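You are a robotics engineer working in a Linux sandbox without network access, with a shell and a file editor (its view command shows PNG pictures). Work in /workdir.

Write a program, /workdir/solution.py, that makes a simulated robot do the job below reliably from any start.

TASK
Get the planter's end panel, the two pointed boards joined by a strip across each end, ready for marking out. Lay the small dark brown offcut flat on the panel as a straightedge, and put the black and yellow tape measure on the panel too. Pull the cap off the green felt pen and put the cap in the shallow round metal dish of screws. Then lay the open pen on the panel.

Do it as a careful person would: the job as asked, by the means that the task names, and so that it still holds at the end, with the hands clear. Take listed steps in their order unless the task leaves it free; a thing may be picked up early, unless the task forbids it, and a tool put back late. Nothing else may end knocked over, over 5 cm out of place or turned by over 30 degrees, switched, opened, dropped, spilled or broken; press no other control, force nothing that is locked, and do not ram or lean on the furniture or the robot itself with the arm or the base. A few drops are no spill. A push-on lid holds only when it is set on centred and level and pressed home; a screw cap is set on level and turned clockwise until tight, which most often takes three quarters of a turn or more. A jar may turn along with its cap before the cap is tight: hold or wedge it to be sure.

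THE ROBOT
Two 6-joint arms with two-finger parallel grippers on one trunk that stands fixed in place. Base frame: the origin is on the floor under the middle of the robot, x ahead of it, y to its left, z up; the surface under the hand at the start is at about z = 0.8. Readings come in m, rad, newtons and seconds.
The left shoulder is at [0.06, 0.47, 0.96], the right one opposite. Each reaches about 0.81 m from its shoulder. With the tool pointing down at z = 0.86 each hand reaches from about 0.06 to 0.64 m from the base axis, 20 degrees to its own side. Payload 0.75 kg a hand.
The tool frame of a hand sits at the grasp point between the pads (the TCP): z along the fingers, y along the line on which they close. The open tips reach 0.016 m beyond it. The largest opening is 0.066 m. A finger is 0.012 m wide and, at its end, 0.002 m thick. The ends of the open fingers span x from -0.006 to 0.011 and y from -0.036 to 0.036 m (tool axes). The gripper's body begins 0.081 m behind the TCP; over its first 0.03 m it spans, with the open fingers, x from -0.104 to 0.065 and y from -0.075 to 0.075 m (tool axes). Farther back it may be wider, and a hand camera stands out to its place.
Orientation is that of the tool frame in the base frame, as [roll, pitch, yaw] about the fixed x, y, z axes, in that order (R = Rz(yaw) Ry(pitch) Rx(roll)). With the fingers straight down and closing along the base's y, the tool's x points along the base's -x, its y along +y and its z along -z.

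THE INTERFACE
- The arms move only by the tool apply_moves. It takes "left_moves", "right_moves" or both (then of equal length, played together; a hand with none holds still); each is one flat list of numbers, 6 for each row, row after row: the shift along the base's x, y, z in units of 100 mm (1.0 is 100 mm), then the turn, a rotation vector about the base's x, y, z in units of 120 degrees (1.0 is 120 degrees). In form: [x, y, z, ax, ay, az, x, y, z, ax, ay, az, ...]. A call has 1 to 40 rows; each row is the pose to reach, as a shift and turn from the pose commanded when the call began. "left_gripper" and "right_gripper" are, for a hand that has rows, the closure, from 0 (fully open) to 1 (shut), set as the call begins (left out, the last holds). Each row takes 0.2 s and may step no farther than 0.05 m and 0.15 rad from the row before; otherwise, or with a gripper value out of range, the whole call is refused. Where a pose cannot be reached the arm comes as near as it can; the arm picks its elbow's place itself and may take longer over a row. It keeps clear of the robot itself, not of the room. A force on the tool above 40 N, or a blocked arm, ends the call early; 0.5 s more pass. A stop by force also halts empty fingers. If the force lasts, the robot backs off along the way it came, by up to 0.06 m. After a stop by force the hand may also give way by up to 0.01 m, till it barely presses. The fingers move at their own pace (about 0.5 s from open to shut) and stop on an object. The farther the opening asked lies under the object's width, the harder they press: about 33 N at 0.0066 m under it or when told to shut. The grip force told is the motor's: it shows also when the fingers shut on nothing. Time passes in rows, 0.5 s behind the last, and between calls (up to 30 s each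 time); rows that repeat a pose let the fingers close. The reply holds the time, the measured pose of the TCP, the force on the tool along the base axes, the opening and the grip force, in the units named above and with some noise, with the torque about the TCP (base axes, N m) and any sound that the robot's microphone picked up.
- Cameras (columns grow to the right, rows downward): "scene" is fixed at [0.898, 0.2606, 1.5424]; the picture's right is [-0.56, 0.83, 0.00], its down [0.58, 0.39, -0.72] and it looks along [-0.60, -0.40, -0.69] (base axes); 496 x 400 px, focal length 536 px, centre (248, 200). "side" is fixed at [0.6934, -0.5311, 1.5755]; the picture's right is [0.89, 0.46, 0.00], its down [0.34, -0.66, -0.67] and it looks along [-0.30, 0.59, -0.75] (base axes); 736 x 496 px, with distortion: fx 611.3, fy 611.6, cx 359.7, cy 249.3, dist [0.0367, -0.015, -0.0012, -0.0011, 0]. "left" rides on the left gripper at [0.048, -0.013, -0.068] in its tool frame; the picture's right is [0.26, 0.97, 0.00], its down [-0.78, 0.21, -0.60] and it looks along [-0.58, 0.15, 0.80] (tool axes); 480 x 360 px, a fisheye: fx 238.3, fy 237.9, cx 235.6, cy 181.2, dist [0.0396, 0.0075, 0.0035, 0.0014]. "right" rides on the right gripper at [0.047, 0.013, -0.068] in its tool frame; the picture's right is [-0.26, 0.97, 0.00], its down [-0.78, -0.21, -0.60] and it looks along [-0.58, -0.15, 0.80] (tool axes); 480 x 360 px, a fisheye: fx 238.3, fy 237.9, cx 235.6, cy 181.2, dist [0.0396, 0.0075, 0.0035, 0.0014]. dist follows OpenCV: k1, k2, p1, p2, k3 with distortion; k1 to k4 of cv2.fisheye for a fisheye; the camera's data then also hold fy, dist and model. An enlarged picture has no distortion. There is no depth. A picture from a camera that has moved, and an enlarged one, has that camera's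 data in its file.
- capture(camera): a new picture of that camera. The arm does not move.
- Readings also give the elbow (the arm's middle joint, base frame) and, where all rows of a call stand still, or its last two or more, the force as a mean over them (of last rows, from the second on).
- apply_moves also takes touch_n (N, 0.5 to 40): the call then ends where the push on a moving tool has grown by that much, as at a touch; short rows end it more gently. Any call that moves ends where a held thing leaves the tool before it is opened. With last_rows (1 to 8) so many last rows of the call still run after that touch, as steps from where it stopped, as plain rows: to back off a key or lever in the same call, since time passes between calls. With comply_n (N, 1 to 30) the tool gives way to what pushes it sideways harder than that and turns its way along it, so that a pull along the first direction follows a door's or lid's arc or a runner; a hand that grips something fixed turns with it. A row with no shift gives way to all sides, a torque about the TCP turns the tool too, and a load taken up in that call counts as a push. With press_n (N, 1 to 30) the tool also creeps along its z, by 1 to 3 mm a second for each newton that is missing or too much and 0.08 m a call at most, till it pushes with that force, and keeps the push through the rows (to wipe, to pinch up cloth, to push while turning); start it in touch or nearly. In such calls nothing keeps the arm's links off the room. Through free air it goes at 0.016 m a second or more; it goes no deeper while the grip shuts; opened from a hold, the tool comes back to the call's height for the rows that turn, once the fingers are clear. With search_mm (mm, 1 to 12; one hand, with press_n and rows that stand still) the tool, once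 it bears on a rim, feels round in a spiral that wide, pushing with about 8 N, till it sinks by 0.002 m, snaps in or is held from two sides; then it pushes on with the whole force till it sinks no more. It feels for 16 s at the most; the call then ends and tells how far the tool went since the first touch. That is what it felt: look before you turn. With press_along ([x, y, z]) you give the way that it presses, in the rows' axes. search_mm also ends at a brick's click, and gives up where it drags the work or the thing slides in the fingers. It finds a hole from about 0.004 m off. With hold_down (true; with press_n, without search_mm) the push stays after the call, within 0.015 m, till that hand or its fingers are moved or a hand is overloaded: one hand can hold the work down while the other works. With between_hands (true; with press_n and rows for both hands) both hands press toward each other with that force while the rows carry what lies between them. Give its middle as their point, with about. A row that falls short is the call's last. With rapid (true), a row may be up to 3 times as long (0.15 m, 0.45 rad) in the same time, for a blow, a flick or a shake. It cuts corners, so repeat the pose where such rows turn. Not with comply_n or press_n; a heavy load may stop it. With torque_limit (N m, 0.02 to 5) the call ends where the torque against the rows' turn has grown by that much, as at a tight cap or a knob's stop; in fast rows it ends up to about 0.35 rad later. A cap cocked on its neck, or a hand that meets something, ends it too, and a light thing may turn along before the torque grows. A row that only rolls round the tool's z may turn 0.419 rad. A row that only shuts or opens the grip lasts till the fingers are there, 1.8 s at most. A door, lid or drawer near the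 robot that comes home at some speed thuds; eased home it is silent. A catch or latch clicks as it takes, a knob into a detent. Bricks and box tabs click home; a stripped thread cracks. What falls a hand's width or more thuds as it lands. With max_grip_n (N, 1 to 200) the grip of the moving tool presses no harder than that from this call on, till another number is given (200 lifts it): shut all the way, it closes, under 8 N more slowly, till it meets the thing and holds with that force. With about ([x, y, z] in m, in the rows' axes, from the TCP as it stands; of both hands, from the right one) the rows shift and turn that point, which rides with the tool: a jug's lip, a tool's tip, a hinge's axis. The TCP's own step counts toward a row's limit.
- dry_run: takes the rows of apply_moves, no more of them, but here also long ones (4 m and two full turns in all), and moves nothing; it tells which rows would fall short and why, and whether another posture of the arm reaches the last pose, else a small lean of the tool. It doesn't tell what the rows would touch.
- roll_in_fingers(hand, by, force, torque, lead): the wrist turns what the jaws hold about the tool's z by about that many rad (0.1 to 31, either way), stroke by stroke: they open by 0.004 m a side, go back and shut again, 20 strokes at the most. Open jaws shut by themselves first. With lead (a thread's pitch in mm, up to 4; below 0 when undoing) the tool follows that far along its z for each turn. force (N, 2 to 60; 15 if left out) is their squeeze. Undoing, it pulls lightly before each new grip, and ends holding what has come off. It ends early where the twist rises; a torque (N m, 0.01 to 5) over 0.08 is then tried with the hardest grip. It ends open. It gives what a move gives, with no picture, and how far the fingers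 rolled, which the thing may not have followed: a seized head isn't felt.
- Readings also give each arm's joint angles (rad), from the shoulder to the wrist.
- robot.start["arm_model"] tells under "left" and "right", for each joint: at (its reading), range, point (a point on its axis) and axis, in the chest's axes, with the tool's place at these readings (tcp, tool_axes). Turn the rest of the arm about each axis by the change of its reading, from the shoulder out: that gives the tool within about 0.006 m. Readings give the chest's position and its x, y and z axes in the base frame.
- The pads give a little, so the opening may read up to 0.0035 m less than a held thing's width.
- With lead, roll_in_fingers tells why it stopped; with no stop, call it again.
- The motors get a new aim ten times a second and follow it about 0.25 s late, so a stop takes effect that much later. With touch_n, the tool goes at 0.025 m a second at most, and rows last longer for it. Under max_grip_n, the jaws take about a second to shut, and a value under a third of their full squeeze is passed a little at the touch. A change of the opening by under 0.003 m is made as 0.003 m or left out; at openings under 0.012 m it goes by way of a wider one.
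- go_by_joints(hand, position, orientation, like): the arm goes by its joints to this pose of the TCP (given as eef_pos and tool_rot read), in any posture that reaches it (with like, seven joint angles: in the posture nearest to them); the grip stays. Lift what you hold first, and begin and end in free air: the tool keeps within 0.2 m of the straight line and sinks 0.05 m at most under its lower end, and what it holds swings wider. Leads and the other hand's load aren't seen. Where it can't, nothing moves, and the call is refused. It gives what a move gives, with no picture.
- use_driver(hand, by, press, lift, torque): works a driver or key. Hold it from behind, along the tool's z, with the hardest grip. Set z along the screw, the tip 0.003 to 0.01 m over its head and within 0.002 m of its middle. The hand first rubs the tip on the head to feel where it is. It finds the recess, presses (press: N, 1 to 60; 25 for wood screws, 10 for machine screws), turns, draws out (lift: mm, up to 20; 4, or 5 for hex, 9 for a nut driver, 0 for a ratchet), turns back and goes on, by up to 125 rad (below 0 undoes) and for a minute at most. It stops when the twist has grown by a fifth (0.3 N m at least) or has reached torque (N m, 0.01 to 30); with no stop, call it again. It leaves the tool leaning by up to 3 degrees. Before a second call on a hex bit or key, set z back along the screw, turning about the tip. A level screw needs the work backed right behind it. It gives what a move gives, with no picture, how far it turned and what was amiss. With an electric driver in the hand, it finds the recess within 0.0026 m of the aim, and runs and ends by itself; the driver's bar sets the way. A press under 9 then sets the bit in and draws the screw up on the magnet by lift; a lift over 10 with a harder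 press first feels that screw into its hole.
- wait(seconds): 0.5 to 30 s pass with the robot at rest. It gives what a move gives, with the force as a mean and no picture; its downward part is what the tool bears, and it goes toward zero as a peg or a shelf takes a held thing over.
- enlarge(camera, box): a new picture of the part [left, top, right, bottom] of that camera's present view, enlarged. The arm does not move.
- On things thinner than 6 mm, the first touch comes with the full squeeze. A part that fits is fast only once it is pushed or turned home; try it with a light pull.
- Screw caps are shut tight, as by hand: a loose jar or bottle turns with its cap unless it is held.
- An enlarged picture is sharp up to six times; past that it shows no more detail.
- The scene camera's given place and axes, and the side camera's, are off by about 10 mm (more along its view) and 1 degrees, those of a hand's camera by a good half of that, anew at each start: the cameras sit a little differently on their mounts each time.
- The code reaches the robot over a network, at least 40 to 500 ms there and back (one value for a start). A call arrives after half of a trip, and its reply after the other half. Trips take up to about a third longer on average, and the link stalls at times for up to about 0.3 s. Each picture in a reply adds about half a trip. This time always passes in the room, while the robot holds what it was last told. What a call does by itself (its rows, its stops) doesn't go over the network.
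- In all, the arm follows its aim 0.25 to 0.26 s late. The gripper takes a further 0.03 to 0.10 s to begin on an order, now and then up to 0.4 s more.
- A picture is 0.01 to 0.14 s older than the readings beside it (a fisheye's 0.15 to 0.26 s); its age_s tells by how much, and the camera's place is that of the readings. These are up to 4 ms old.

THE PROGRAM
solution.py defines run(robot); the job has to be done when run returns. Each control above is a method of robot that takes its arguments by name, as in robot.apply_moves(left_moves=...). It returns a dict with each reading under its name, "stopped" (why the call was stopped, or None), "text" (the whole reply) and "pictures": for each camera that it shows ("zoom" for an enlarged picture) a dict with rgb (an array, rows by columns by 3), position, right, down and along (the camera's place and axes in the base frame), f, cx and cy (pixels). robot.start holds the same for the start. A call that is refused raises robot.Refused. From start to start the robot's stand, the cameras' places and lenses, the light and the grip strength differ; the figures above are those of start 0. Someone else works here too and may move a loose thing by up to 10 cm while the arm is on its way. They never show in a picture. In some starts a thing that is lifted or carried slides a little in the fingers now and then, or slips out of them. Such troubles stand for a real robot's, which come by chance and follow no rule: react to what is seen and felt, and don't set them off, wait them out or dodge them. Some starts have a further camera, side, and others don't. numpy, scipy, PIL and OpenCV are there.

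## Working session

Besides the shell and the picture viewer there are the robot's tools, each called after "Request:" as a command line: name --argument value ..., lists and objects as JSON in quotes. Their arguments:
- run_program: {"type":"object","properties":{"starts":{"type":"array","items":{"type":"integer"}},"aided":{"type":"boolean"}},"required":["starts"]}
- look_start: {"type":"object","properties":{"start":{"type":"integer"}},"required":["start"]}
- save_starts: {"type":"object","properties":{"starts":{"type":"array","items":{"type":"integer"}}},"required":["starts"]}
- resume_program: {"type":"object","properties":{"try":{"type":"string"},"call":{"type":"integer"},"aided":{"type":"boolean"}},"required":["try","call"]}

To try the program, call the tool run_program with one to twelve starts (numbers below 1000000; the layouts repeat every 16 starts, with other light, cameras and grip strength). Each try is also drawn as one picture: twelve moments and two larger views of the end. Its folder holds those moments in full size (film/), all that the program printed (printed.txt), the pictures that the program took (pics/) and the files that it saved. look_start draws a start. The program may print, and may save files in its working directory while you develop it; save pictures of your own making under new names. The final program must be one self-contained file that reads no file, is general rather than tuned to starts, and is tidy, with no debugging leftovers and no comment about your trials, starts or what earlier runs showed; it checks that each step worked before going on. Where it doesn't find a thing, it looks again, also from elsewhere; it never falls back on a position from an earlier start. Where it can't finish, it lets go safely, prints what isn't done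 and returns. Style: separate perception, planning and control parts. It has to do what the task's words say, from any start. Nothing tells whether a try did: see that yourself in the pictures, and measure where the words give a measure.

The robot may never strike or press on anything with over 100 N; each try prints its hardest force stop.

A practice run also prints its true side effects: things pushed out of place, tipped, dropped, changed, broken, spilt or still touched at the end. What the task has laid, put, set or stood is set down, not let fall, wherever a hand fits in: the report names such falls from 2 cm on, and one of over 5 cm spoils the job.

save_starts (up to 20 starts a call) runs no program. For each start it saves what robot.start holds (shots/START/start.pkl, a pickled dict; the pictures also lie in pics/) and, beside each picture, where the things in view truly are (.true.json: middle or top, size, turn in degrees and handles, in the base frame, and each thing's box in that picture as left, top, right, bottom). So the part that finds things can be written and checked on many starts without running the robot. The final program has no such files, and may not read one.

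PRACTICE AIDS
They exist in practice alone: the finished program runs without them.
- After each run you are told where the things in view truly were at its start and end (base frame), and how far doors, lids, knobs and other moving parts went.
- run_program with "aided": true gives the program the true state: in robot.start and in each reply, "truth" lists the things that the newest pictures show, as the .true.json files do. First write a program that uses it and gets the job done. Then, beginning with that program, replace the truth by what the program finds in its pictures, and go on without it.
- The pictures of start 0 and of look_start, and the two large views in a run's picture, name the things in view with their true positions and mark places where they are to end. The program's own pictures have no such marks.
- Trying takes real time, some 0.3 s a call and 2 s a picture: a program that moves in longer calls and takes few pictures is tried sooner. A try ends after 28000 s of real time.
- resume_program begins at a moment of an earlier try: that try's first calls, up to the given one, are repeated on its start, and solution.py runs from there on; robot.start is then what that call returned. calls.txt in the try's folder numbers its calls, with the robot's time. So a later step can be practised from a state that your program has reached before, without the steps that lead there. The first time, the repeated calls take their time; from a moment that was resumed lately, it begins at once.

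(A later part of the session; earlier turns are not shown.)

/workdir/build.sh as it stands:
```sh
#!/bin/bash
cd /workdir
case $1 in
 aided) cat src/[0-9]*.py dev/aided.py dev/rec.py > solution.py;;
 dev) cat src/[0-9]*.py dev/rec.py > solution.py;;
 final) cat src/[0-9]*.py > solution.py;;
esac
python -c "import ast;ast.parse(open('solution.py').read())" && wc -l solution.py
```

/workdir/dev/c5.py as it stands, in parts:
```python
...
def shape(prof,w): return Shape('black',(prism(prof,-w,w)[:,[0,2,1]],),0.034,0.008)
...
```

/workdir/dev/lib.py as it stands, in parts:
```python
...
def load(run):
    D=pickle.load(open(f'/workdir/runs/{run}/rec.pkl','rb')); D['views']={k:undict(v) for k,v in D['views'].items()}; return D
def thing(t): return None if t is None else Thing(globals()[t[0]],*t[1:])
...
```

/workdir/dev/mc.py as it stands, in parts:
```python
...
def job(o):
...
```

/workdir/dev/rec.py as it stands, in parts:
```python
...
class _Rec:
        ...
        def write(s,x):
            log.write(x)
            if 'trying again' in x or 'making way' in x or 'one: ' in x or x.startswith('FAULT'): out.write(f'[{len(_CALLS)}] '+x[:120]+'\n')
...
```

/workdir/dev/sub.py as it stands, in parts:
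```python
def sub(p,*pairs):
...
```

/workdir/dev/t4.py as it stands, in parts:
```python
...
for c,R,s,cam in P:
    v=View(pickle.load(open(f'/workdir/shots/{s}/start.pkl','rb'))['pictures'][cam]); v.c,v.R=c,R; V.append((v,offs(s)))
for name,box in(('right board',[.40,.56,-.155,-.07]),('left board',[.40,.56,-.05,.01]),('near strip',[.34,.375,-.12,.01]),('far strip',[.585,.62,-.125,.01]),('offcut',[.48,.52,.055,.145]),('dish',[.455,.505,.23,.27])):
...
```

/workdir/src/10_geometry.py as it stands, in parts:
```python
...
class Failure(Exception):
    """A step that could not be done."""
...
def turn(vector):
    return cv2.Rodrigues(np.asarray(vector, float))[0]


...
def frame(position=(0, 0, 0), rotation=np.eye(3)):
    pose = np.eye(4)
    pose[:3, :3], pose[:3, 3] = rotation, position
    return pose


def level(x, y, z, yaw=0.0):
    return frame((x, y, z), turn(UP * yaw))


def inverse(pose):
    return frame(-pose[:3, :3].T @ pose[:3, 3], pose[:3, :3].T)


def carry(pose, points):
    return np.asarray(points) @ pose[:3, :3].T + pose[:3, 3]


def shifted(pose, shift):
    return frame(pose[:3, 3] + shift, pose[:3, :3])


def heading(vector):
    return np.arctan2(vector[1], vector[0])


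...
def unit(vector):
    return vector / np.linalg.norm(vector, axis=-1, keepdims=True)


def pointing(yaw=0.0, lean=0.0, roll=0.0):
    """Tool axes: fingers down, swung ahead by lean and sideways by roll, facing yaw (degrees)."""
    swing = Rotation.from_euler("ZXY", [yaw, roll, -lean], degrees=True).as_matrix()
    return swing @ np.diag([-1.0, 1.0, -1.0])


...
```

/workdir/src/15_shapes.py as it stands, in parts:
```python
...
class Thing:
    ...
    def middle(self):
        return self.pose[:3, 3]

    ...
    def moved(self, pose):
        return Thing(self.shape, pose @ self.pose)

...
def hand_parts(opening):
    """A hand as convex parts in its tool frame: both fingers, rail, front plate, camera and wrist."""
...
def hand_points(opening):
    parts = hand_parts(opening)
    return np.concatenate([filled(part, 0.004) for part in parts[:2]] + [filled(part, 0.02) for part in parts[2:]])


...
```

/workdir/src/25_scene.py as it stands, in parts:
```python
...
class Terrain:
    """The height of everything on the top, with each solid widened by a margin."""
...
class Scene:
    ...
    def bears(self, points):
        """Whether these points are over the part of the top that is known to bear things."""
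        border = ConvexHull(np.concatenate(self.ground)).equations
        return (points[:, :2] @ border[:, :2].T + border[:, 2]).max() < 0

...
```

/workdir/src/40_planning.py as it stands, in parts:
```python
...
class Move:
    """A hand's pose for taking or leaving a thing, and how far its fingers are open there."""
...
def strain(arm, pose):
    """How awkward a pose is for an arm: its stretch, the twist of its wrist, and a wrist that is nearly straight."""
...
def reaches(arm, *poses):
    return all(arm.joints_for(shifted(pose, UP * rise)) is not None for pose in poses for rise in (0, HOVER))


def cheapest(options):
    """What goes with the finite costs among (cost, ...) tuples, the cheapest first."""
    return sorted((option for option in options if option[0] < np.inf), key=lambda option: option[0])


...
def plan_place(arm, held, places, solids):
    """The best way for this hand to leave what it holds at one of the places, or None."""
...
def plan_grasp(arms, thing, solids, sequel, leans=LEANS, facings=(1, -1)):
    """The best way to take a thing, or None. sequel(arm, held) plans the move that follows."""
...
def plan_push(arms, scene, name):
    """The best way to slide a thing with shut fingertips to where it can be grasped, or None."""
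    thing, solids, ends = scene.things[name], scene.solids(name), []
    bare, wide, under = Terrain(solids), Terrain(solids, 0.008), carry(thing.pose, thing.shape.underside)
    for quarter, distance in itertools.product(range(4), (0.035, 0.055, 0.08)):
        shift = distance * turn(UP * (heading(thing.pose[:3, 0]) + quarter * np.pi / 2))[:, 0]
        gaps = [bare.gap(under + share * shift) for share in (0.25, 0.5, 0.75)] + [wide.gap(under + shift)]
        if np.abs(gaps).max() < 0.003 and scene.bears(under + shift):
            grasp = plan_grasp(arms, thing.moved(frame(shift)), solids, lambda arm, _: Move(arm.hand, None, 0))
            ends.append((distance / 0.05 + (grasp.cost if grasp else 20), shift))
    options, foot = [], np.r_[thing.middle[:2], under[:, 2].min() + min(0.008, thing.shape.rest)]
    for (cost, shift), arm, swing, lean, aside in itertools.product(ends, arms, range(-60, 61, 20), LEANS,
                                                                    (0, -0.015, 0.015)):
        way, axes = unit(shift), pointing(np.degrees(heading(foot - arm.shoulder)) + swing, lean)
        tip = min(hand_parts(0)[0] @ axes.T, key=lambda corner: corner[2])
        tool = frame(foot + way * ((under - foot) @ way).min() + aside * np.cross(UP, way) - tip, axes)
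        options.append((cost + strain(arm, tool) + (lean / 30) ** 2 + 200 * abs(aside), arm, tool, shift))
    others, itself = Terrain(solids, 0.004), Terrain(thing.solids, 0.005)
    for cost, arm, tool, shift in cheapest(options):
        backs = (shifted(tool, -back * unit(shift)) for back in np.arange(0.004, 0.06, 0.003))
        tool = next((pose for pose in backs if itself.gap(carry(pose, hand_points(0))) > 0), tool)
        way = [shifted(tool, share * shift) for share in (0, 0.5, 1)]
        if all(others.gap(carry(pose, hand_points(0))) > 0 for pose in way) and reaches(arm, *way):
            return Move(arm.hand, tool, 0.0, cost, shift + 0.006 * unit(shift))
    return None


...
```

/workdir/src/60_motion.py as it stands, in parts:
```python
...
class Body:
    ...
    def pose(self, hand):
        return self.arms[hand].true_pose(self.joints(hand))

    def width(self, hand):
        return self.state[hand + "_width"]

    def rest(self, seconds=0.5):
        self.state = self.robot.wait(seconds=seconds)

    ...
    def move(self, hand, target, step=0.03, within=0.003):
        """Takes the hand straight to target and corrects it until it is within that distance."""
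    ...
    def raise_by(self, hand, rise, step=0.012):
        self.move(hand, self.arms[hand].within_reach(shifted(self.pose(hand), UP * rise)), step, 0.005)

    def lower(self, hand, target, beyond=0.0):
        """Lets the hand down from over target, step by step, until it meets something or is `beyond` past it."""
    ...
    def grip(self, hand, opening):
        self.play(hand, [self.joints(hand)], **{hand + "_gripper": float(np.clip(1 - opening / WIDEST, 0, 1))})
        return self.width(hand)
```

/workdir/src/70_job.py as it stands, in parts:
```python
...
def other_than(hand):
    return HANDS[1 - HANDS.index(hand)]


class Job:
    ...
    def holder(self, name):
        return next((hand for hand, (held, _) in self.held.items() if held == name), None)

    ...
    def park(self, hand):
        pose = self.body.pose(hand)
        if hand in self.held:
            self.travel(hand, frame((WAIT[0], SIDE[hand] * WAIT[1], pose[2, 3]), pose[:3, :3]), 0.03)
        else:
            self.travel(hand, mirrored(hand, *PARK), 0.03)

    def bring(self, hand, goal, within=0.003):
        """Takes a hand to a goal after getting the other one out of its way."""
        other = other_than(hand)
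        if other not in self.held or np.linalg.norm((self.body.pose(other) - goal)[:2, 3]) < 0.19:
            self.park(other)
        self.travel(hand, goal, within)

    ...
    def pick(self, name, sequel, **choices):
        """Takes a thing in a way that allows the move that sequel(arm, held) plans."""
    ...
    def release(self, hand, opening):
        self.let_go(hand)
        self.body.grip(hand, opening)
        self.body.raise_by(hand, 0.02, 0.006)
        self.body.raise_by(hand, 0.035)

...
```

```bash
cd /workdir && sed -n 78,105p src/15_shapes.py; cat dev/rec.py dev/lib.py dev/mc.py dev/mc3.py dev/sub.py; cat solution.py; ls runs
```

```text
        return Thing(self.shape, pose @ self.pose)

    def hides(self, points, eye):
        """Which points lie in or behind one of its parts, seen from eye."""
        points, eye = carry(inverse(self.pose), points), carry(inverse(self.pose), eye)
        hidden = np.zeros(len(points), bool)
        for faces in self.shape.faces:
            rate = (eye - points) @ faces[:, :3].T + 1e-12
            crossing = -(points @ faces[:, :3].T + faces[:, 3] + 0.0005) / rate
            hidden |= np.where(rate < 0, crossing, 0).max(axis=1).clip(0) < np.where(rate > 0, crossing, 1).min(axis=1)
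        return hidden


def distance_between(first, second):
    """How far the corners of two things of one kind are apart."""
    return KDTree(np.concatenate(first.solids)).query(np.concatenate(second.solids))[0].max()


BOARD = 0.019                                        # height of the panel's boards
BAY = np.array([[-0.142, -0.090], [0.062, 0.089]])   # the boards between the two strips, in the panel's axes
DISH_RADIUS, DISH_HEIGHT, DISH_FLOOR, DISH_FLOOR_RADIUS = 0.045, 0.015, 0.004, 0.036
SCREWS_TOP = 0.0125
CAP_AT = -0.0525                                     # the cap's middle on the capped pen
JOINT_AT, BARREL_AT = -0.034, 0.006

PANEL = Shape("pale wood", (
    prism([(-0.183, -0.090), (0.148, -0.090), (0.188, -0.042), (0.148, 0.009), (-0.183, 0.009)], 0, BOARD),
    prism([(-0.183, 0.012), (0.142, 0.012), (0.178, 0.049), (0.142, 0.089), (-0.183, 0.089)], 0, BOARD),


# ---- dev: recorder
import pickle as _pickle, sys as _sys, traceback as _tb, time as _time
_CALLS=[]; _VIEWS=[]; _ASKS=[]; TAPE_STANDING,TAPE_LYING,TAPE_LYING2=TAPES; _HOOK=[]
class _Rec:
    def __init__(s,r): s._r=r; s.start=r.start; s.Refused=r.Refused
    def __getattr__(s,n):
        def f(**k):
            out=getattr(s._r,n)(**k); _CALLS.append((n,k,out))
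            for h in _HOOK: out=h(s._r,n,k,out)
            odd=[l for l in out['text'].split('\n') if not l.startswith(('time_s','left','right','chest')) and l.strip()]
            if n in('apply_moves','wait') and (out.get('stopped') or odd): print('  !call',len(_CALLS),out.get('stopped'),' | '.join(odd)[:300])
            if len(_CALLS)>1200: raise RuntimeError('too many calls')
            return out
        return f
_view=Body.view
def _bview(s,camera,picture):
    v=_view(s,camera,picture); v.truth=_CALLS[-1][2].get('truth',[]); v.call=len(_CALLS); _VIEWS.append(v); return v
Body.view=_bview
def _tdump(t): return None if t is None else ([k for k,v in globals().items() if v is t.shape][0],t.pose,t.clarity)
def _tstr(t): return 'None' if t is None else f'{_tdump(t)[0]} {(t.middle*1000).round(1)} yaw {np.degrees(heading(t.pose[:3,0])):.1f} pitch {np.degrees(np.arcsin(t.pose[2,0])):.0f} c={t.clarity:.2f}'
_SUP=[]; _support=support
def support(t,v): _SUP.append(_support(t,v)); return _SUP[-1]
def _wrap_ask(fn):
    g=globals()[fn]
    def f(*a):
        t0=_time.process_time(); _SUP.clear(); out=g(*a); views=[x for x in a if isinstance(x,list)][0]; sc=[x for x in a if isinstance(x,Scene)]
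        _ASKS.append(dict(fn=fn,args=[_tdump(x) if isinstance(x,Thing) else x for x in a if not isinstance(x,(list,Scene))],views=[v.call for v in views],things={k:_tdump(t) for k,t in sc[0].things.items()} if sc else {},clutter=sc[0].clutter if sc else [],out=_tdump(out) if isinstance(out,Thing) else out))
        if fn=='confirm' and out is a[0]: return out
        extra=(f'd={1000*distance_between(a[0],out):.1f} ' if fn.startswith('confirm') and out is not None else '')+('s=%.2f/%.1f'%max(_SUP) if _SUP else '')
        print(f'  [{len(_CALLS)}] #{len(_ASKS)-1} {fn}',a[0] if isinstance(a[0],str) else _tdump(a[0])[0] if isinstance(a[0],Thing) else '',len(views),'->',_tstr(out) if isinstance(out,Thing) or out is None else len(out),extra,f'{_time.process_time()-t0:.1f}s')
        return out
    globals()[fn]=f
for _fn in ('find','confirm','confirm_held','find_screws','find_clutter'): _wrap_ask(_fn)
def _wrap_m(cls,fn):
    g=getattr(cls,fn)
    def f(s,hand,*a,**k):
        n=len(_CALLS); out=g(s,hand,*a,**k); b=s if cls is Body else s.body; P=b.pose(hand)
        miss=f'miss {((P-a[0])[:3,3]*1000).round(1)} {np.degrees(angle_between(P,a[0])):.1f}deg' if a and isinstance(a[0],np.ndarray) else ''
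        print(f'[{len(_CALLS)}] {fn} {hand} {(P[:3,3]*1000).round(0)} yaw {np.degrees(heading(-P[:3,0])):.0f} lean {np.degrees(np.arccos(-P[2,2])):.0f} {miss} n={len(_CALLS)-n} F={b.state[hand+"_ft_force"]} w={b.width(hand)} t={b.state["time_s"]}')
        return out
    setattr(cls,fn,f)
for _c,_fn in ((Body,'lower'),(Body,'grip'),(Body,'move')): _wrap_m(_c,_fn)
_polish=Rig.polish
def _pol(s):
    m=_polish(s); print(f'polish {m*1000:.2f} mm ties {len(s.ties)}',{c:sum(c in(a.camera,b.camera) for a,b in s.ties) for c in s.white}); return m
Rig.polish=_pol
_run=run
def run(robot):
    out=_sys.stdout; log=open('log.txt','w',buffering=1)
    class Tee:
        def write(s,x):
            log.write(x)
            if 'trying again' in x or 'making way' in x or 'one: ' in x or x.startswith('FAULT'): out.write(f'[{len(_CALLS)}] '+x[:120]+'\n')
        def flush(s): pass
    _sys.stdout=Tee(); np.set_printoptions(suppress=True,linewidth=200)
    try: _run(_Rec(robot))
    except Exception: log.write(_tb.format_exc()); out.write(_tb.format_exc()[-600:])
    finally:
        _sys.stdout=out; print(len(_CALLS),'calls')
        _pickle.dump(dict(start={k:v for k,v in robot.start.items() if k!='pictures'},calls=[(n,k,{a:b for a,b in r.items() if a!='pictures'}) for n,k,r in _CALLS],views={v.call:{k:x for k,x in v.__dict__.items() if not isinstance(x,np.ndarray) or x.ndim<2 or k in('rgb','pose','told')} for v in _VIEWS},asks=_ASKS),open('rec.pkl','wb'))
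import sys,pickle,time,glob,json
sys.path.insert(0,'/workdir/dev')
for _f in sorted(glob.glob('/workdir/src/[0-9]*.py')): exec(compile(open(_f).read(),_f,'exec'))
from mont import mont
np.set_printoptions(suppress=True,linewidth=200,precision=1)
def undict(d):
    v=View.__new__(View); v.__dict__.update(d); return v
def load(run):
    D=pickle.load(open(f'/workdir/runs/{run}/rec.pkl','rb')); D['views']={k:undict(v) for k,v in D['views'].items()}; return D
def thing(t): return None if t is None else Thing(globals()[t[0]],*t[1:])
_s=open('/workdir/dev/aided.py').read(); exec(_s[:_s.index('def find(')])
def tstr(t): return 'None' if t is None else f'{[k for k,v in globals().items() if v is t.shape][0]} {(t.middle*1000).round(1)} {np.degrees(heading(t.pose[:3,0])):.1f}'+(f' tilt {np.degrees(np.arccos(min(1,t.pose[2,2]))):.0f}' if t.pose[2,2]<0.9995 else '')
def loadw(run):
    D=load(run); V=[D['views'][c] for c in D['asks'][0]['views']]
    for v in D['views'].values(): v.__dict__.pop('clear',None)
    if not hasattr(V[0],'white'):
        rig=Rig.__new__(Rig); rig.views=V; rig.white={v.camera:np.zeros(3) for v in V}
        for v in D['views'].values(): v.white=rig.white[v.camera]
        rig.balance()
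    return D
def draw(t,v,size=None,pad=40):
    im=v.rgb.copy(); im[v.clear<.5]=im[v.clear<.5]*0.6+np.array([0,0,90]); px=v.project(edges_of(t,v.eye)[0]); lo=np.clip(px.min(0)-pad,0,[400,300]).astype(int); hi=np.maximum(px.max(0)+pad,lo+30).astype(int)
    im=im[lo[1]:hi[1],lo[0]:hi[0]]; k=min(320/im.shape[1],240/im.shape[0]); im=cv2.resize(im,None,fx=k,fy=k)
    for p in (px-lo+.5)*k-.5: cv2.circle(im,tuple(np.round(p).astype(int)),0,(255,0,255),-1)
    return im
RUNS=['008_start0']+[f'009_start{s}' for s in (1,2,3,4,6,7,9)]
truth_of=_truth; true_thing=_true
from scipy import optimize
TAPE_STANDING,TAPE_LYING,TAPE_LYING2=TAPES
from lib import *
start=pickle.load(open('/workdir/shots/0/start.pkl','rb'))
class R: pass
R.start=start
def job(o):
    j=Job(R); o=np.array([*o,0.])
    T={'panel':Thing(PANEL,level(.52,-.07,TOP)),'dish':Thing(DISH,level(.48,.25,TOP)),'screw box':Thing(CARTON,level(.713,.142,TOP,np.radians(-18))),
       'offcut':Thing(OFFCUT,level(.5,.1,TOP+OFFCUT.rest,np.pi/2)),'tape':Thing(TAPES[0],level(.44,-.25,TOP+.027)),'pen':Thing(PEN,level(.3135,.142,TOP+PEN.rest,-.017))}
    for k,t in T.items():
        j.things[k]=t.moved(frame(o))
        if k!='pen': j.scene.ground.append(np.concatenate(j.things[k].solids)[:,:2])
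    j.scene.screws=corners(np.linspace(-.027,.027,20),np.linspace(-.017,.017,12),(.006,))
    return j
def lay(j,name,xy):
    j.things[name]=Thing(j.things[name].shape,j.things['panel'].pose@level(*(BAY.mean(0)+xy),BOARD+j.things[name].shape.rest))
def pensequel(j):
    def sequel(arm, held):
        move = j.plan_leaving(arm, "cap", Thing(CAP, held.pose @ level(CAP_AT, 0, 0)))
        return move if move is not None and j.plan_meeting(arm, held) is not None else None
    return sequel
def status(j,name):
    arms=list(j.body.arms.values()); t=j.things[name]; S=j.scene.solids(name)
    g=plan_grasp(arms,t,S,pensequel(j),leans=(25,32),facings=(1,)) if name=='pen' else plan_grasp(arms,t,S,lambda a,h:j.plan_leaving(a,name,h))
    if g: return g.hand[0]
    if plan_grasp(arms,t,S,lambda a,h:j.plan_leaving(a,name,h,True)): return 'A'
    return 'D' if plan_push(arms,j.scene,name) else '#'
if __name__=='__main__':
    print('span',job((0,0)).body.arms['left'].span)
    for moved,name in [a.split(':') for a in sys.argv[1:]]:
        rows={}
        for o in ((0,0),(.05,.05),(0,.05)):
            for dx in np.arange(-.1,.101,.025):
                r=''
                for dy in np.arange(-.1,.101,.025):
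                    j=job(o)
                    if name!='offcut': lay(j,'offcut',HOMES['offcut'])
                    if name=='pen': lay(j,'tape',HOMES['tape'])
                    t=j.things[moved]=j.things[moved].moved(frame((dx,dy,0)))
                    oth=[s for k,x in j.things.items() if k!=moved and not (moved=='panel' and x.middle[2]>.828) for s in (x.solids[:1] if k=='screw box' else x.solids)]
                    if np.hypot(dx,dy)>.104 or Terrain(oth,.002).height(carry(t.pose,t.shape.underside)).max()>TOP+.001 or t.middle[0]<.29+o[0]: r+=' '; continue
                    r+=status(j,name)
                rows.setdefault(round(dx,3),[]).append(r)
        print(moved,name); [print('%6.3f |'%k,' | '.join(v),'|') for k,v in rows.items()]
from mc import *
for o in ((0,0),(.05,.05)):
  for d in ((.055,.019),(.088,.012),(.097,0),(.08,-.02),(.075,.05),(.06,.075),(.075,.03)):
    j=job(o); t=j.things['offcut']=j.things['offcut'].moved(frame((*d,0))); t0=time.time()
    m=plan_push(list(j.body.arms.values()),j.scene,'offcut')
    print(o,d,m and (m.hand,(m.pose[:3,3]-t.middle)*1000,round(np.degrees(heading(-m.pose[:3,0]))),round(np.degrees(np.arccos(-m.pose[2,2]))),m.shift*1000,round(m.cost,1)),'%.1fs'%(time.time()-t0))
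def sub(p,*pairs):
    p='/workdir/src/'+[f for f in __import__('os').listdir('/workdir/src') if f.startswith(p)][0]
    s=open(p).read()
    for a,b in pairs:
        if isinstance(a,tuple):
            i=s.index(a[0]); j=s.index(a[1],i); s=s[:i]+b+s[j:]
        else:
            assert s.count(a)==1,(p,a,s.count(a))
            s=s.replace(a,b)
    open(p,'w').write(s)
def show(robot,tag):
    r=robot.capture(camera='scene')
    print(tag,[(t['name'][-4:],t['centre'],t.get('yaw'),t.get('tilt')) for t in r['truth'] if t['name'] in('wood screw','pen cap','screw dish')])
def run(robot):
    show(robot,'before')
    robot.apply_moves(left_moves=[0]*18,left_gripper=1-0.014/0.066)
    show(robot,'opened')
002_start0
003_start0
004_start0
004_start1
004_start5
005_start13
006_start0
006_start13
007_start1
007_start2
008_start0
009_start1
009_start2
009_start3
009_start4
009_start6
009_start7
009_start8
009_start9
010_start10
010_start11
010_start12
010_start14
010_start2
010_start8
011_start16
011_start17
011_start18
011_start19
011_start20
011_start21
011_start22
011_start23
011_start24
011_start25
011_start26
011_start27
012_start24
013_start24
014_start24
015_start19
015_start25
016_start19
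```

View /workdir/start0/pics/000_side.png

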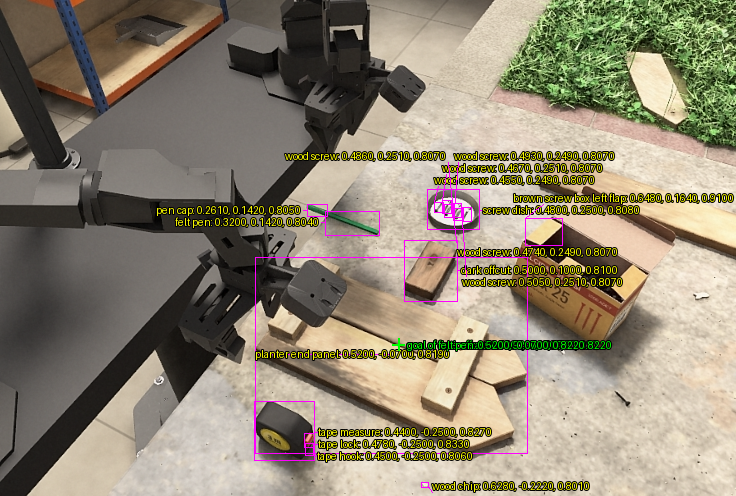

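```bash
cd /workdir && sed -n 103,122p src/15_shapes.py; cd dev && cat > mc4.py <<'E'
from mc import *
from collections import Counter
for o in ((0,0),(.05,.05)):
  for d in ((.088,.012),(.097,0),(.08,-.02),(.075,.03)):
    j=job(o); scene=j.scene; thing=j.things['offcut']=j.things['offcut'].moved(frame((*d,0))); arms=list(j.body.arms.values())
    solids=scene.solids('offcut'); ends=[]
    bare, wide, under = Terrain(solids), Terrain(solids, 0.008), carry(thing.pose, thing.shape.underside)
    print(o,d,'overlap',round(bare.gap(under),4))
    for quarter, distance in itertools.product(range(4), (0.035, 0.055, 0.08)):
        shift = distance * turn(UP * (heading(thing.pose[:3, 0]) + quarter * np.pi / 2))[:, 0]
        gaps = [bare.gap(under + share * shift) for share in (0.25, 0.5, 0.75)] + [wide.gap(under + shift)]
        if np.abs(gaps).max() < 0.003 and scene.bears(under + shift):
            grasp = plan_grasp(arms, thing.moved(frame(shift)), solids, lambda arm, _: Move(arm.hand, None, 0))
            print('   end',shift*1000,grasp and round(grasp.cost,1))
            if not grasp: continue
            foot=np.r_[thing.middle[:2], under[:, 2].min() + min(0.008, thing.shape.rest)]
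            others, itself = Terrain(solids, 0.004), Terrain(thing.solids, 0.005)
            C=Counter()
            for arm,swing,lean,aside in itertools.product(arms, range(-60, 61, 20), (0,10,20,30,40,50,60),(0,-.015,.015)):
                way, axes = unit(shift), pointing(np.degrees(heading(foot - arm.shoulder)) + swing, lean)
                tip = min(hand_parts(0)[0] @ axes.T, key=lambda corner: corner[2])
                tool = frame(foot + way * ((under - foot) @ way).min() + aside * np.cross(UP, way) - tip, axes)
                if strain(arm,tool)==np.inf: C[lean,'strain']+=1; continue
                backs = (shifted(tool, -back * unit(shift)) for back in np.arange(0.004, 0.06, 0.003))
                tool = next((pose for pose in backs if itself.gap(carry(pose, hand_points(0))) > 0), tool)
                w = [shifted(tool, share * shift) for share in (0, 0.5, 1)]
                if not all(others.gap(carry(pose, hand_points(0))) > 0 for pose in w): C[lean,'hit']+=1; continue
                C[lean,'ok' if reaches(arm,*w) else 'reach']+=1
            print('      ',{k:v for k,v in sorted(C.items()) if k[1]!='strain'})
E
python mc4.py
```

```text
PANEL = Shape("pale wood", (
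    prism([(-0.183, -0.090), (0.148, -0.090), (0.188, -0.042), (0.148, 0.009), (-0.183, 0.009)], 0, BOARD),
    prism([(-0.183, 0.012), (0.142, 0.012), (0.178, 0.049), (0.142, 0.089), (-0.183, 0.089)], 0, BOARD),
    corners((-0.185, -0.142), (-0.056, 0.089), (BOARD, 0.037)),
    corners((0.062, 0.105), (-0.062, 0.088), (BOARD, 0.037))), ends_differ=True)
DISH = Shape("metal", (np.r_[prism(ring(0.039), 0, 0.002), prism(ring(DISH_RADIUS), 0.014, DISH_HEIGHT)],))
CARTON = Shape("card", (corners((-0.0805, 0.0805), (-0.0385, 0.0385), (0, 0.108)),
                        corners((-0.0805, 0.0805), (0.0385, 0.117), (0.108, 0.111))), ends_differ=True)
OFFCUT = Shape("dark wood", (corners((-0.051, 0.051), (-0.025, 0.025), (-0.0105, 0.0105)),), 0.050, 0.0065)
TAPE_CASE = prism([(-0.034, -0.018), (-0.026, -0.027), (0.031, -0.027), (0.0325, 0.011), (0.018, 0.025),
                   (-0.026, 0.026), (-0.034, 0.019)], -0.016, 0.016)
TAPES = (Shape("black", (TAPE_CASE[:, [0, 2, 1]],), 0.034, 0.008, ends_differ=True),      # standing, and on either side
         *(Shape("black", (TAPE_CASE * [1, side, 1],), 0.054, 0.011, ends_differ=True) for side in (1, -1)))
CAP = Shape("green", (rod((-0.0185, 0.0045), (-0.016, 0.0052), (0.0185, 0.0052)),), 0.010, 0.007, -0.003)
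BARREL = Shape("green", (rod((-0.060, 0.001), (-0.041, 0.0043), (0.065, 0.0043)),), 0.008, 0.006, 0.0, True)
PEN = Shape("green", (CAP.points + [CAP_AT, 0, 0], rod((JOINT_AT, 0.0043), (0.071, 0.0043))),
            CAP.width, CAP.bite, CAP_AT + CAP.spot, True)

SHAPES = {"panel": (PANEL,), "dish": (DISH,), "screw box": (CARTON,), "offcut": (OFFCUT,), "tape": TAPES,
          "pen": (PEN, BARREL), "cap": (CAP,), "open pen": (BARREL,)}
(0, 0) (0.088, 0.012) overlap -0.0
   end [ 0. 35.  0.] None
   end [ 0. 55.  0.] None
   end [ 0. 80.  0.] None
   end [-35.   0.   0.] None
   end [-55.   0.   0.] 1.9
       {(30, 'hit'): 10, (40, 'hit'): 15, (50, 'hit'): 10, (50, 'ok'): 2, (60, 'hit'): 6, (60, 'ok'): 5}
   end [-80.   0.   0.] 1.2
       {(30, 'hit'): 10, (40, 'hit'): 15, (50, 'hit'): 10, (50, 'ok'): 2, (60, 'hit'): 6, (60, 'ok'): 5}
(0, 0) (0.097, 0) overlap -0.0
   end [-35.   0.   0.] None
   end [-55.   0.   0.] 4.5
       {(30, 'hit'): 4, (40, 'hit'): 12, (50, 'hit'): 13, (60, 'hit'): 6, (60, 'ok'): 4}
   end [-80.   0.   0.] 1.6
       {(30, 'hit'): 4, (40, 'hit'): 12, (50, 'hit'): 13, (60, 'hit'): 6, (60, 'ok'): 4}
(0, 0) (0.08, -0.02) overlap -0.0
   end [ 0. 35.  0.] None
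   end [ 0. 55.  0.] None
   end [ 0. 80.  0.] None
   end [-35.   0.   0.] 7.1
       {(30, 'hit'): 4, (40, 'hit'): 10, (40, 'ok'): 1, (40, 'reach'): 1, (50, 'hit'): 8, (50, 'ok'): 4, (50, 'reach'): 1, (60, 'hit'): 6, (60, 'ok'): 4}
   end [-55.   0.   0.] 2.3
       {(30, 'hit'): 4, (40, 'hit'): 10, (40, 'ok'): 1, (40, 'reach'): 1, (50, 'hit'): 8, (50, 'ok'): 4, (50, 'reach'): 1, (60, 'hit'): 6, (60, 'ok'): 4}
   end [-80.   0.   0.] 1.5
       {(30, 'hit'): 4, (40, 'hit'): 10, (40, 'ok'): 1, (40, 'reach'): 1, (50, 'hit'): 8, (50, 'ok'): 4, (50, 'reach'): 1, (60, 'hit'): 6, (60, 'ok'): 4}
(0, 0) (0.075, 0.03) overlap -0.0
   end [ 0. 35.  0.] None
   end [ 0. 55.  0.] None
   end [ 0. 80.  0.] None
   end [-35.   0.   0.] 1.8
       {(20, 'hit'): 4, (30, 'hit'): 15, (40, 'hit'): 16, (50, 'hit'): 13, (50, 'ok'): 2, (60, 'hit'): 5, (60, 'ok'): 6}
   end [-55.   0.   0.] 1.2
       {(20, 'hit'): 4, (30, 'hit'): 15, (40, 'hit'): 16, (50, 'hit'): 13, (50, 'ok'): 2, (60, 'hit'): 5, (60, 'ok'): 6}
   end [-80.   0.   0.] 0.7
       {(20, 'hit'): 4, (30, 'hit'): 15, (40, 'hit'): 16, (50, 'hit'): 13, (50, 'ok'): 2, (60, 'hit'): 5, (60, 'ok'): 6}
   end [ -0. -35.   0.] None
(0.05, 0.05) (0.088, 0.012) overlap -0.0
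   end [ 0. 35.  0.] None
   end [ 0. 55.  0.] None
   end [ 0. 80.  0.] None
   end [-35.   0.   0.] None
   end [-55.   0.   0.] 3.1
       {(30, 'hit'): 1, (40, 'hit'): 10, (50, 'hit'): 12, (50, 'ok'): 2, (60, 'hit'): 6, (60, 'ok'): 5}
   end [-80.   0.   0.] 2.0
       {(30, 'hit'): 1, (40, 'hit'): 10, (50, 'hit'): 12, (50, 'ok'): 2, (60, 'hit'): 6, (60, 'ok'): 5}
(0.05, 0.05) (0.097, 0) overlap -0.0
   end [-35.   0.   0.] None
   end [-55.   0.   0.] 5.9
       {(40, 'hit'): 9, (50, 'hit'): 11, (50, 'ok'): 1, (60, 'hit'): 6, (60, 'ok'): 6}
   end [-80.   0.   0.] 2.6
       {(40, 'hit'): 9, (50, 'hit'): 11, (50, 'ok'): 1, (60, 'hit'): 6, (60, 'ok'): 6}
(0.05, 0.05) (0.08, -0.02) overlap -0.0
   end [ 0. 35.  0.] None
   end [ 0. 55.  0.] None
   end [ 0. 80.  0.] None
   end [-35.   0.   0.] 8.6
       {(40, 'hit'): 9, (50, 'hit'): 11, (50, 'ok'): 2, (60, 'hit'): 7, (60, 'ok'): 4}
   end [-55.   0.   0.] 3.4
       {(40, 'hit'): 9, (50, 'hit'): 11, (50, 'ok'): 2, (60, 'hit'): 7, (60, 'ok'): 4}
   end [-80.   0.   0.] 2.2
       {(40, 'hit'): 9, (50, 'hit'): 11, (50, 'ok'): 2, (60, 'hit'): 7, (60, 'ok'): 4}
(0.05, 0.05) (0.075, 0.03) overlap -0.0
   end [ 0. 35.  0.] None
   end [ 0. 55.  0.] None
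   end [ 0. 80.  0.] None
   end [-35.   0.   0.] 3.1
       {(30, 'hit'): 10, (40, 'hit'): 15, (50, 'hit'): 12, (60, 'hit'): 5, (60, 'ok'): 5}
   end [-55.   0.   0.] 2.2
       {(30, 'hit'): 10, (40, 'hit'): 15, (50, 'hit'): 12, (60, 'hit'): 5, (60, 'ok'): 5}
   end [-80.   0.   0.] 1.3
       {(30, 'hit'): 10, (40, 'hit'): 15, (50, 'hit'): 12, (60, 'hit'): 5, (60, 'ok'): 5}
   end [ -0. -35.   0.] None
```

```bash
cd /workdir/dev && python - <<'E'
from sub import sub
sub('40',(('    options, foot = [], np.r_[thing.middle','    others, itself ='),
'''    options, foot = [], np.r_[thing.middle[:2], under[:, 2].min() + thing.shape.rest]
    postures = itertools.product(arms, range(-60, 61, 15), (*LEANS, 45, 50), (0, -0.012, 0.012, -0.024, 0.024))
    for (cost, shift), (arm, swing, lean, aside) in itertools.product(cheapest(ends)[:4], postures):
        way, axes = unit(shift), pointing(np.degrees(heading(foot - arm.shoulder)) + swing, lean)
        tip = min(hand_parts(0)[0] @ axes.T, key=lambda corner: corner[2])
        tool = frame(foot + way * ((under - foot) @ way).min() + aside * np.cross(UP, way) - tip, axes)
        options.append((cost + strain(arm, tool) + (lean / 30) ** 2 + 200 * abs(aside), arm, tool, shift))
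'''))
E
python mc3.py
```

```text
(0, 0) (0.055, 0.019) ('left', array([44.3, -0.1, 17. ]), -20, 35, array([-61.,   0.,   0.]), np.float64(3.5)) 0.5s
(0, 0) (0.088, 0.012) ('left', array([ 42.9, -11.9,  16.9]), -4, 40, array([-86.,   0.,   0.]), np.float64(8.5)) 0.5s
(0, 0) (0.097, 0) None 0.5s
(0, 0) (0.08, -0.02) ('left', array([47.4,  0.3, 16.8]), -7, 45, array([-86.,   0.,   0.]), np.float64(6.5)) 0.4s
(0, 0) (0.075, 0.05) ('left', array([  0.3, -70.2,  17. ]), -32, 35, array([ 0., 86.,  0.]), np.float64(5.7)) 0.4s
(0, 0) (0.06, 0.075) ('left', array([  1.6, -70.9,  16.9]), -31, 30, array([ 0., 41.,  0.]), np.float64(3.2)) 0.4s
(0, 0) (0.075, 0.03) ('left', array([ 42.9, -12.2,  16.9]), 12, 40, array([-86.,   0.,   0.]), np.float64(8.2)) 0.6s
(0.05, 0.05) (0.055, 0.019) ('left', array([47.3, -0.2, 17. ]), -29, 35, array([-86.,   0.,   0.]), np.float64(4.3)) 0.4s
(0.05, 0.05) (0.088, 0.012) ('left', array([ 48.9, -12.1,  16.5]), 2, 50, array([-86.,   0.,   0.]), np.float64(10.0)) 0.4s
(0.05, 0.05) (0.097, 0) ('left', array([45.9, -0.1, 16.5]), 1, 50, array([-86.,   0.,   0.]), np.float64(8.6)) 0.3s
(0.05, 0.05) (0.08, -0.02) ('left', array([49.1,  1.1, 16.5]), -16, 50, array([-86.,   0.,   0.]), np.float64(7.3)) 0.4s
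(0.05, 0.05) (0.075, 0.05) ('left', array([41.2, -0.6, 16.6]), -11, 25, array([-41.,   0.,   0.]), np.float64(6.6)) 0.4s
(0.05, 0.05) (0.06, 0.075) ('left', array([  1.7, -70.7,  16.9]), -24, 30, array([ 0., 41.,  0.]), np.float64(5.2)) 0.4s
(0.05, 0.05) (0.075, 0.03) ('left', array([ 42.9, -12.1,  16.9]), 3, 40, array([-86.,   0.,   0.]), np.float64(8.5)) 0.5s
```

```bash
cd /workdir && ls shots && python - <<'E'
import pickle
K={}
for s in range(16):
    d=pickle.load(open(f'/workdir/shots/{s}/start.pkl','rb'))
    K[tuple(round(float(x),4) for x in d['pictures']['scene']['position'])]=s
print(K)
open('/workdir/dev/keys.py','w').write('_KEYS='+repr(K)+'\n')
E
cat > dev/scen.py <<'E'

# ---- dev: scenarios
def _once(cls,fn,when,after=None,before=None):
    g=getattr(cls,fn); st=[0]
    def f(s,*a,**k):
        hit=not st[0] and when(s,*a)
        if hit: st[0]=1
        if hit and before: before(s,*a)
        out=g(s,*a,**k)
        if hit and after: after(s,*a)
        return out
    setattr(cls,fn,f)
def _drop(j,name,roll=0,rise=0):
    h=j.holder(name); b=j.body
    if rise or roll:
        P=b.pose(h); b.move(h,frame(P[:3,3]+UP*rise,turn(np.radians(roll)*unit(P[:3,0]*[1,1,0]))@P[:3,:3]))
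    print('FAULT drop',name,(b.pose(h)[:3,3]*1000).round())
    b.grip(h,min(b.width(h)+.02,WIDEST)); b.rest(1); b.grip(h,0)
def _belief(j,name,dx,dy,yaw=0,riders=()):
    t=j.things[name]; M=level(t.middle[0]+dx,t.middle[1]+dy,0,np.radians(yaw))@inverse(level(*t.middle[:2],0))
    for n in (name,*riders): j.things[n]=j.things[n].moved(M)
    print('FAULT belief',name,dx,dy,yaw)
def _shove(j,name,dx,dy,yaw=0):
    old=j.things[name]; goal=frame(old.middle+[dx,dy,0],turn(UP*np.radians(yaw))@old.pose[:3,:3])
    pl=lambda arm,held: plan_place(arm,held,[(0,goal)],j.scene.solids(name))
    j.pick(name,pl); h=j.holder(name); m=pl(j.body.arms[h],j.held[h][1])
    j.bring(h,shifted(m.pose,UP*.028)); j.body.lower(h,m.pose,.006); j.release(h,m.opening); j.park(h)
    j.things[name]=old; j.unsure.discard(name); print('FAULT shoved',name,(goal[:3,3]*1000).round(),yaw)
def _poke(j,name,dx,dy,back,z=.012,hand='left',lean=30,yaw=0):
    old=j.things[name]; d=np.array([dx,dy,0.]); P=frame(np.r_[old.middle[:2],TOP+z+.008]-unit(d)*(back+.012),pointing(yaw,lean))
    j.bring(hand,shifted(P,UP*.06)); j.body.grip(hand,0); j.body.lower(hand,P); j.body.move(hand,shifted(P,d+unit(d)*.004),.004)
    j.body.move(hand,shifted(P,d-unit(d)*.02+UP*.03),.008); j.body.raise_by(hand,.08); j.park(hand); j.body.grip(hand,WIDEST)
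    print('FAULT poked',name,dx,dy)
_T=lambda *a:True
def S_push(dx=.085,dy=.0): _once(Job,'get_bearings',_T,lambda j:_poke(j,'offcut',dx,dy,.025,lean=45))
def S_drop_pen(): _once(Job,'take_pen',_T,lambda j:_drop(j,'pen',rise=.02))
def S_drop_cap(): _once(Job,'uncap',_T,lambda j:_drop(j,'cap'))
def S_drop_open():_once(Job,'uncap',_T,lambda j:_drop(j,'open pen'))
def S_drop_tape(roll=55):_once(Job,'pick',lambda j,n,*a:n=='tape',lambda j,*a:_drop(j,'tape',roll=roll,rise=.03))
def S_drop_late(name):_once(Body,'lower',lambda b,h,*a:h in b.held and b.held[h][0]==name,before=lambda b,h,*a:_drop(_JOB[0],name,rise=.02))
def S_no_side(robot): robot.start['pictures'].pop('side',None); print('FAULT no side')
def S_dish(): _once(Job,'uncap',_T,lambda j:_belief(j,'dish',-.05,.06))
def S_panel(): _once(Job,'place',lambda j,n,*a:n=='offcut',lambda j,*a:_belief(j,'panel',.03,-.05,15,('offcut',)))
def S_shove(name,*a): _once(Job,'get_bearings',_T,lambda j:_shove(j,name,*a))
def S_pull():
    _once(Body,'move',lambda b,h,t,*a:a==(.004,.006),before=lambda b,h,*a:(print('FAULT loose pull'),b.grip(other_than(h),.02)),after=lambda b,h,*a:b.grip(other_than(h),0))
def S_give_up():
    def boom(j):
        globals()['MOST_FAILURES']=1; raise Failure('FAULT give up')
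    _once(Job,'uncap',_T,boom)
_JOB=[]; _once(Job,'__init__',_T,lambda j,*a:_JOB.append(j))
_run2=_run
def _run(robot):
    s=_KEYS.get(tuple(round(float(x),4) for x in robot.start['pictures']['scene']['position']))
    if s in _PLAN: print('FAULT plan',_PLAN[s]); exec(_PLAN[s],globals(),{'robot':robot})
    _run2(robot)
E
cat > dev/plan.py <<'E'
_PLAN={0:'S_push()',1:'S_drop_pen()',3:'S_drop_cap()',4:'S_drop_open()',5:'S_no_side(robot)',6:'S_drop_tape()',7:'S_dish()',9:'S_panel()',
10:'S_shove("pen",.05,.07,40)',11:'S_pull()',12:'S_give_up()'}
E
sed -i 's|^ final)| scen) cat src/[0-9]*.py dev/rec.py dev/keys.py dev/plan.py dev/scen.py > solution.py;;\n final)|' build.sh && ./build.sh scen
```

```text
0
1
10
11
12
13
14
15
2
3
4
5
6
7
8
9
{(0.898, 0.2606, 1.5424): 0, (0.8165, 0.8914, 1.597): 1, (0.6848, -0.4743, 1.5307): 2, (0.9566, -0.7093, 1.769): 3, (1.0741, 0.1278, 1.4603): 4, (0.8456, 0.4544, 1.4615): 5, (0.8804, -0.3023, 1.5906): 6, (1.0145, 0.2261, 1.4997): 7, (0.9397, 0.2545, 1.5115): 8, (0.9112, 0.7606, 1.6381): 9, (0.6599, 0.7679, 1.7598): 10, (0.7248, -0.5047, 1.5214): 11, (0.7604, 0.3659, 1.5786): 12, (1.4401, -0.1054, 1.7465): 13, (0.7293, 0.3701, 1.6071): 14, (0.8382, 0.3684, 1.5216): 15}
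1898 solution.py
```

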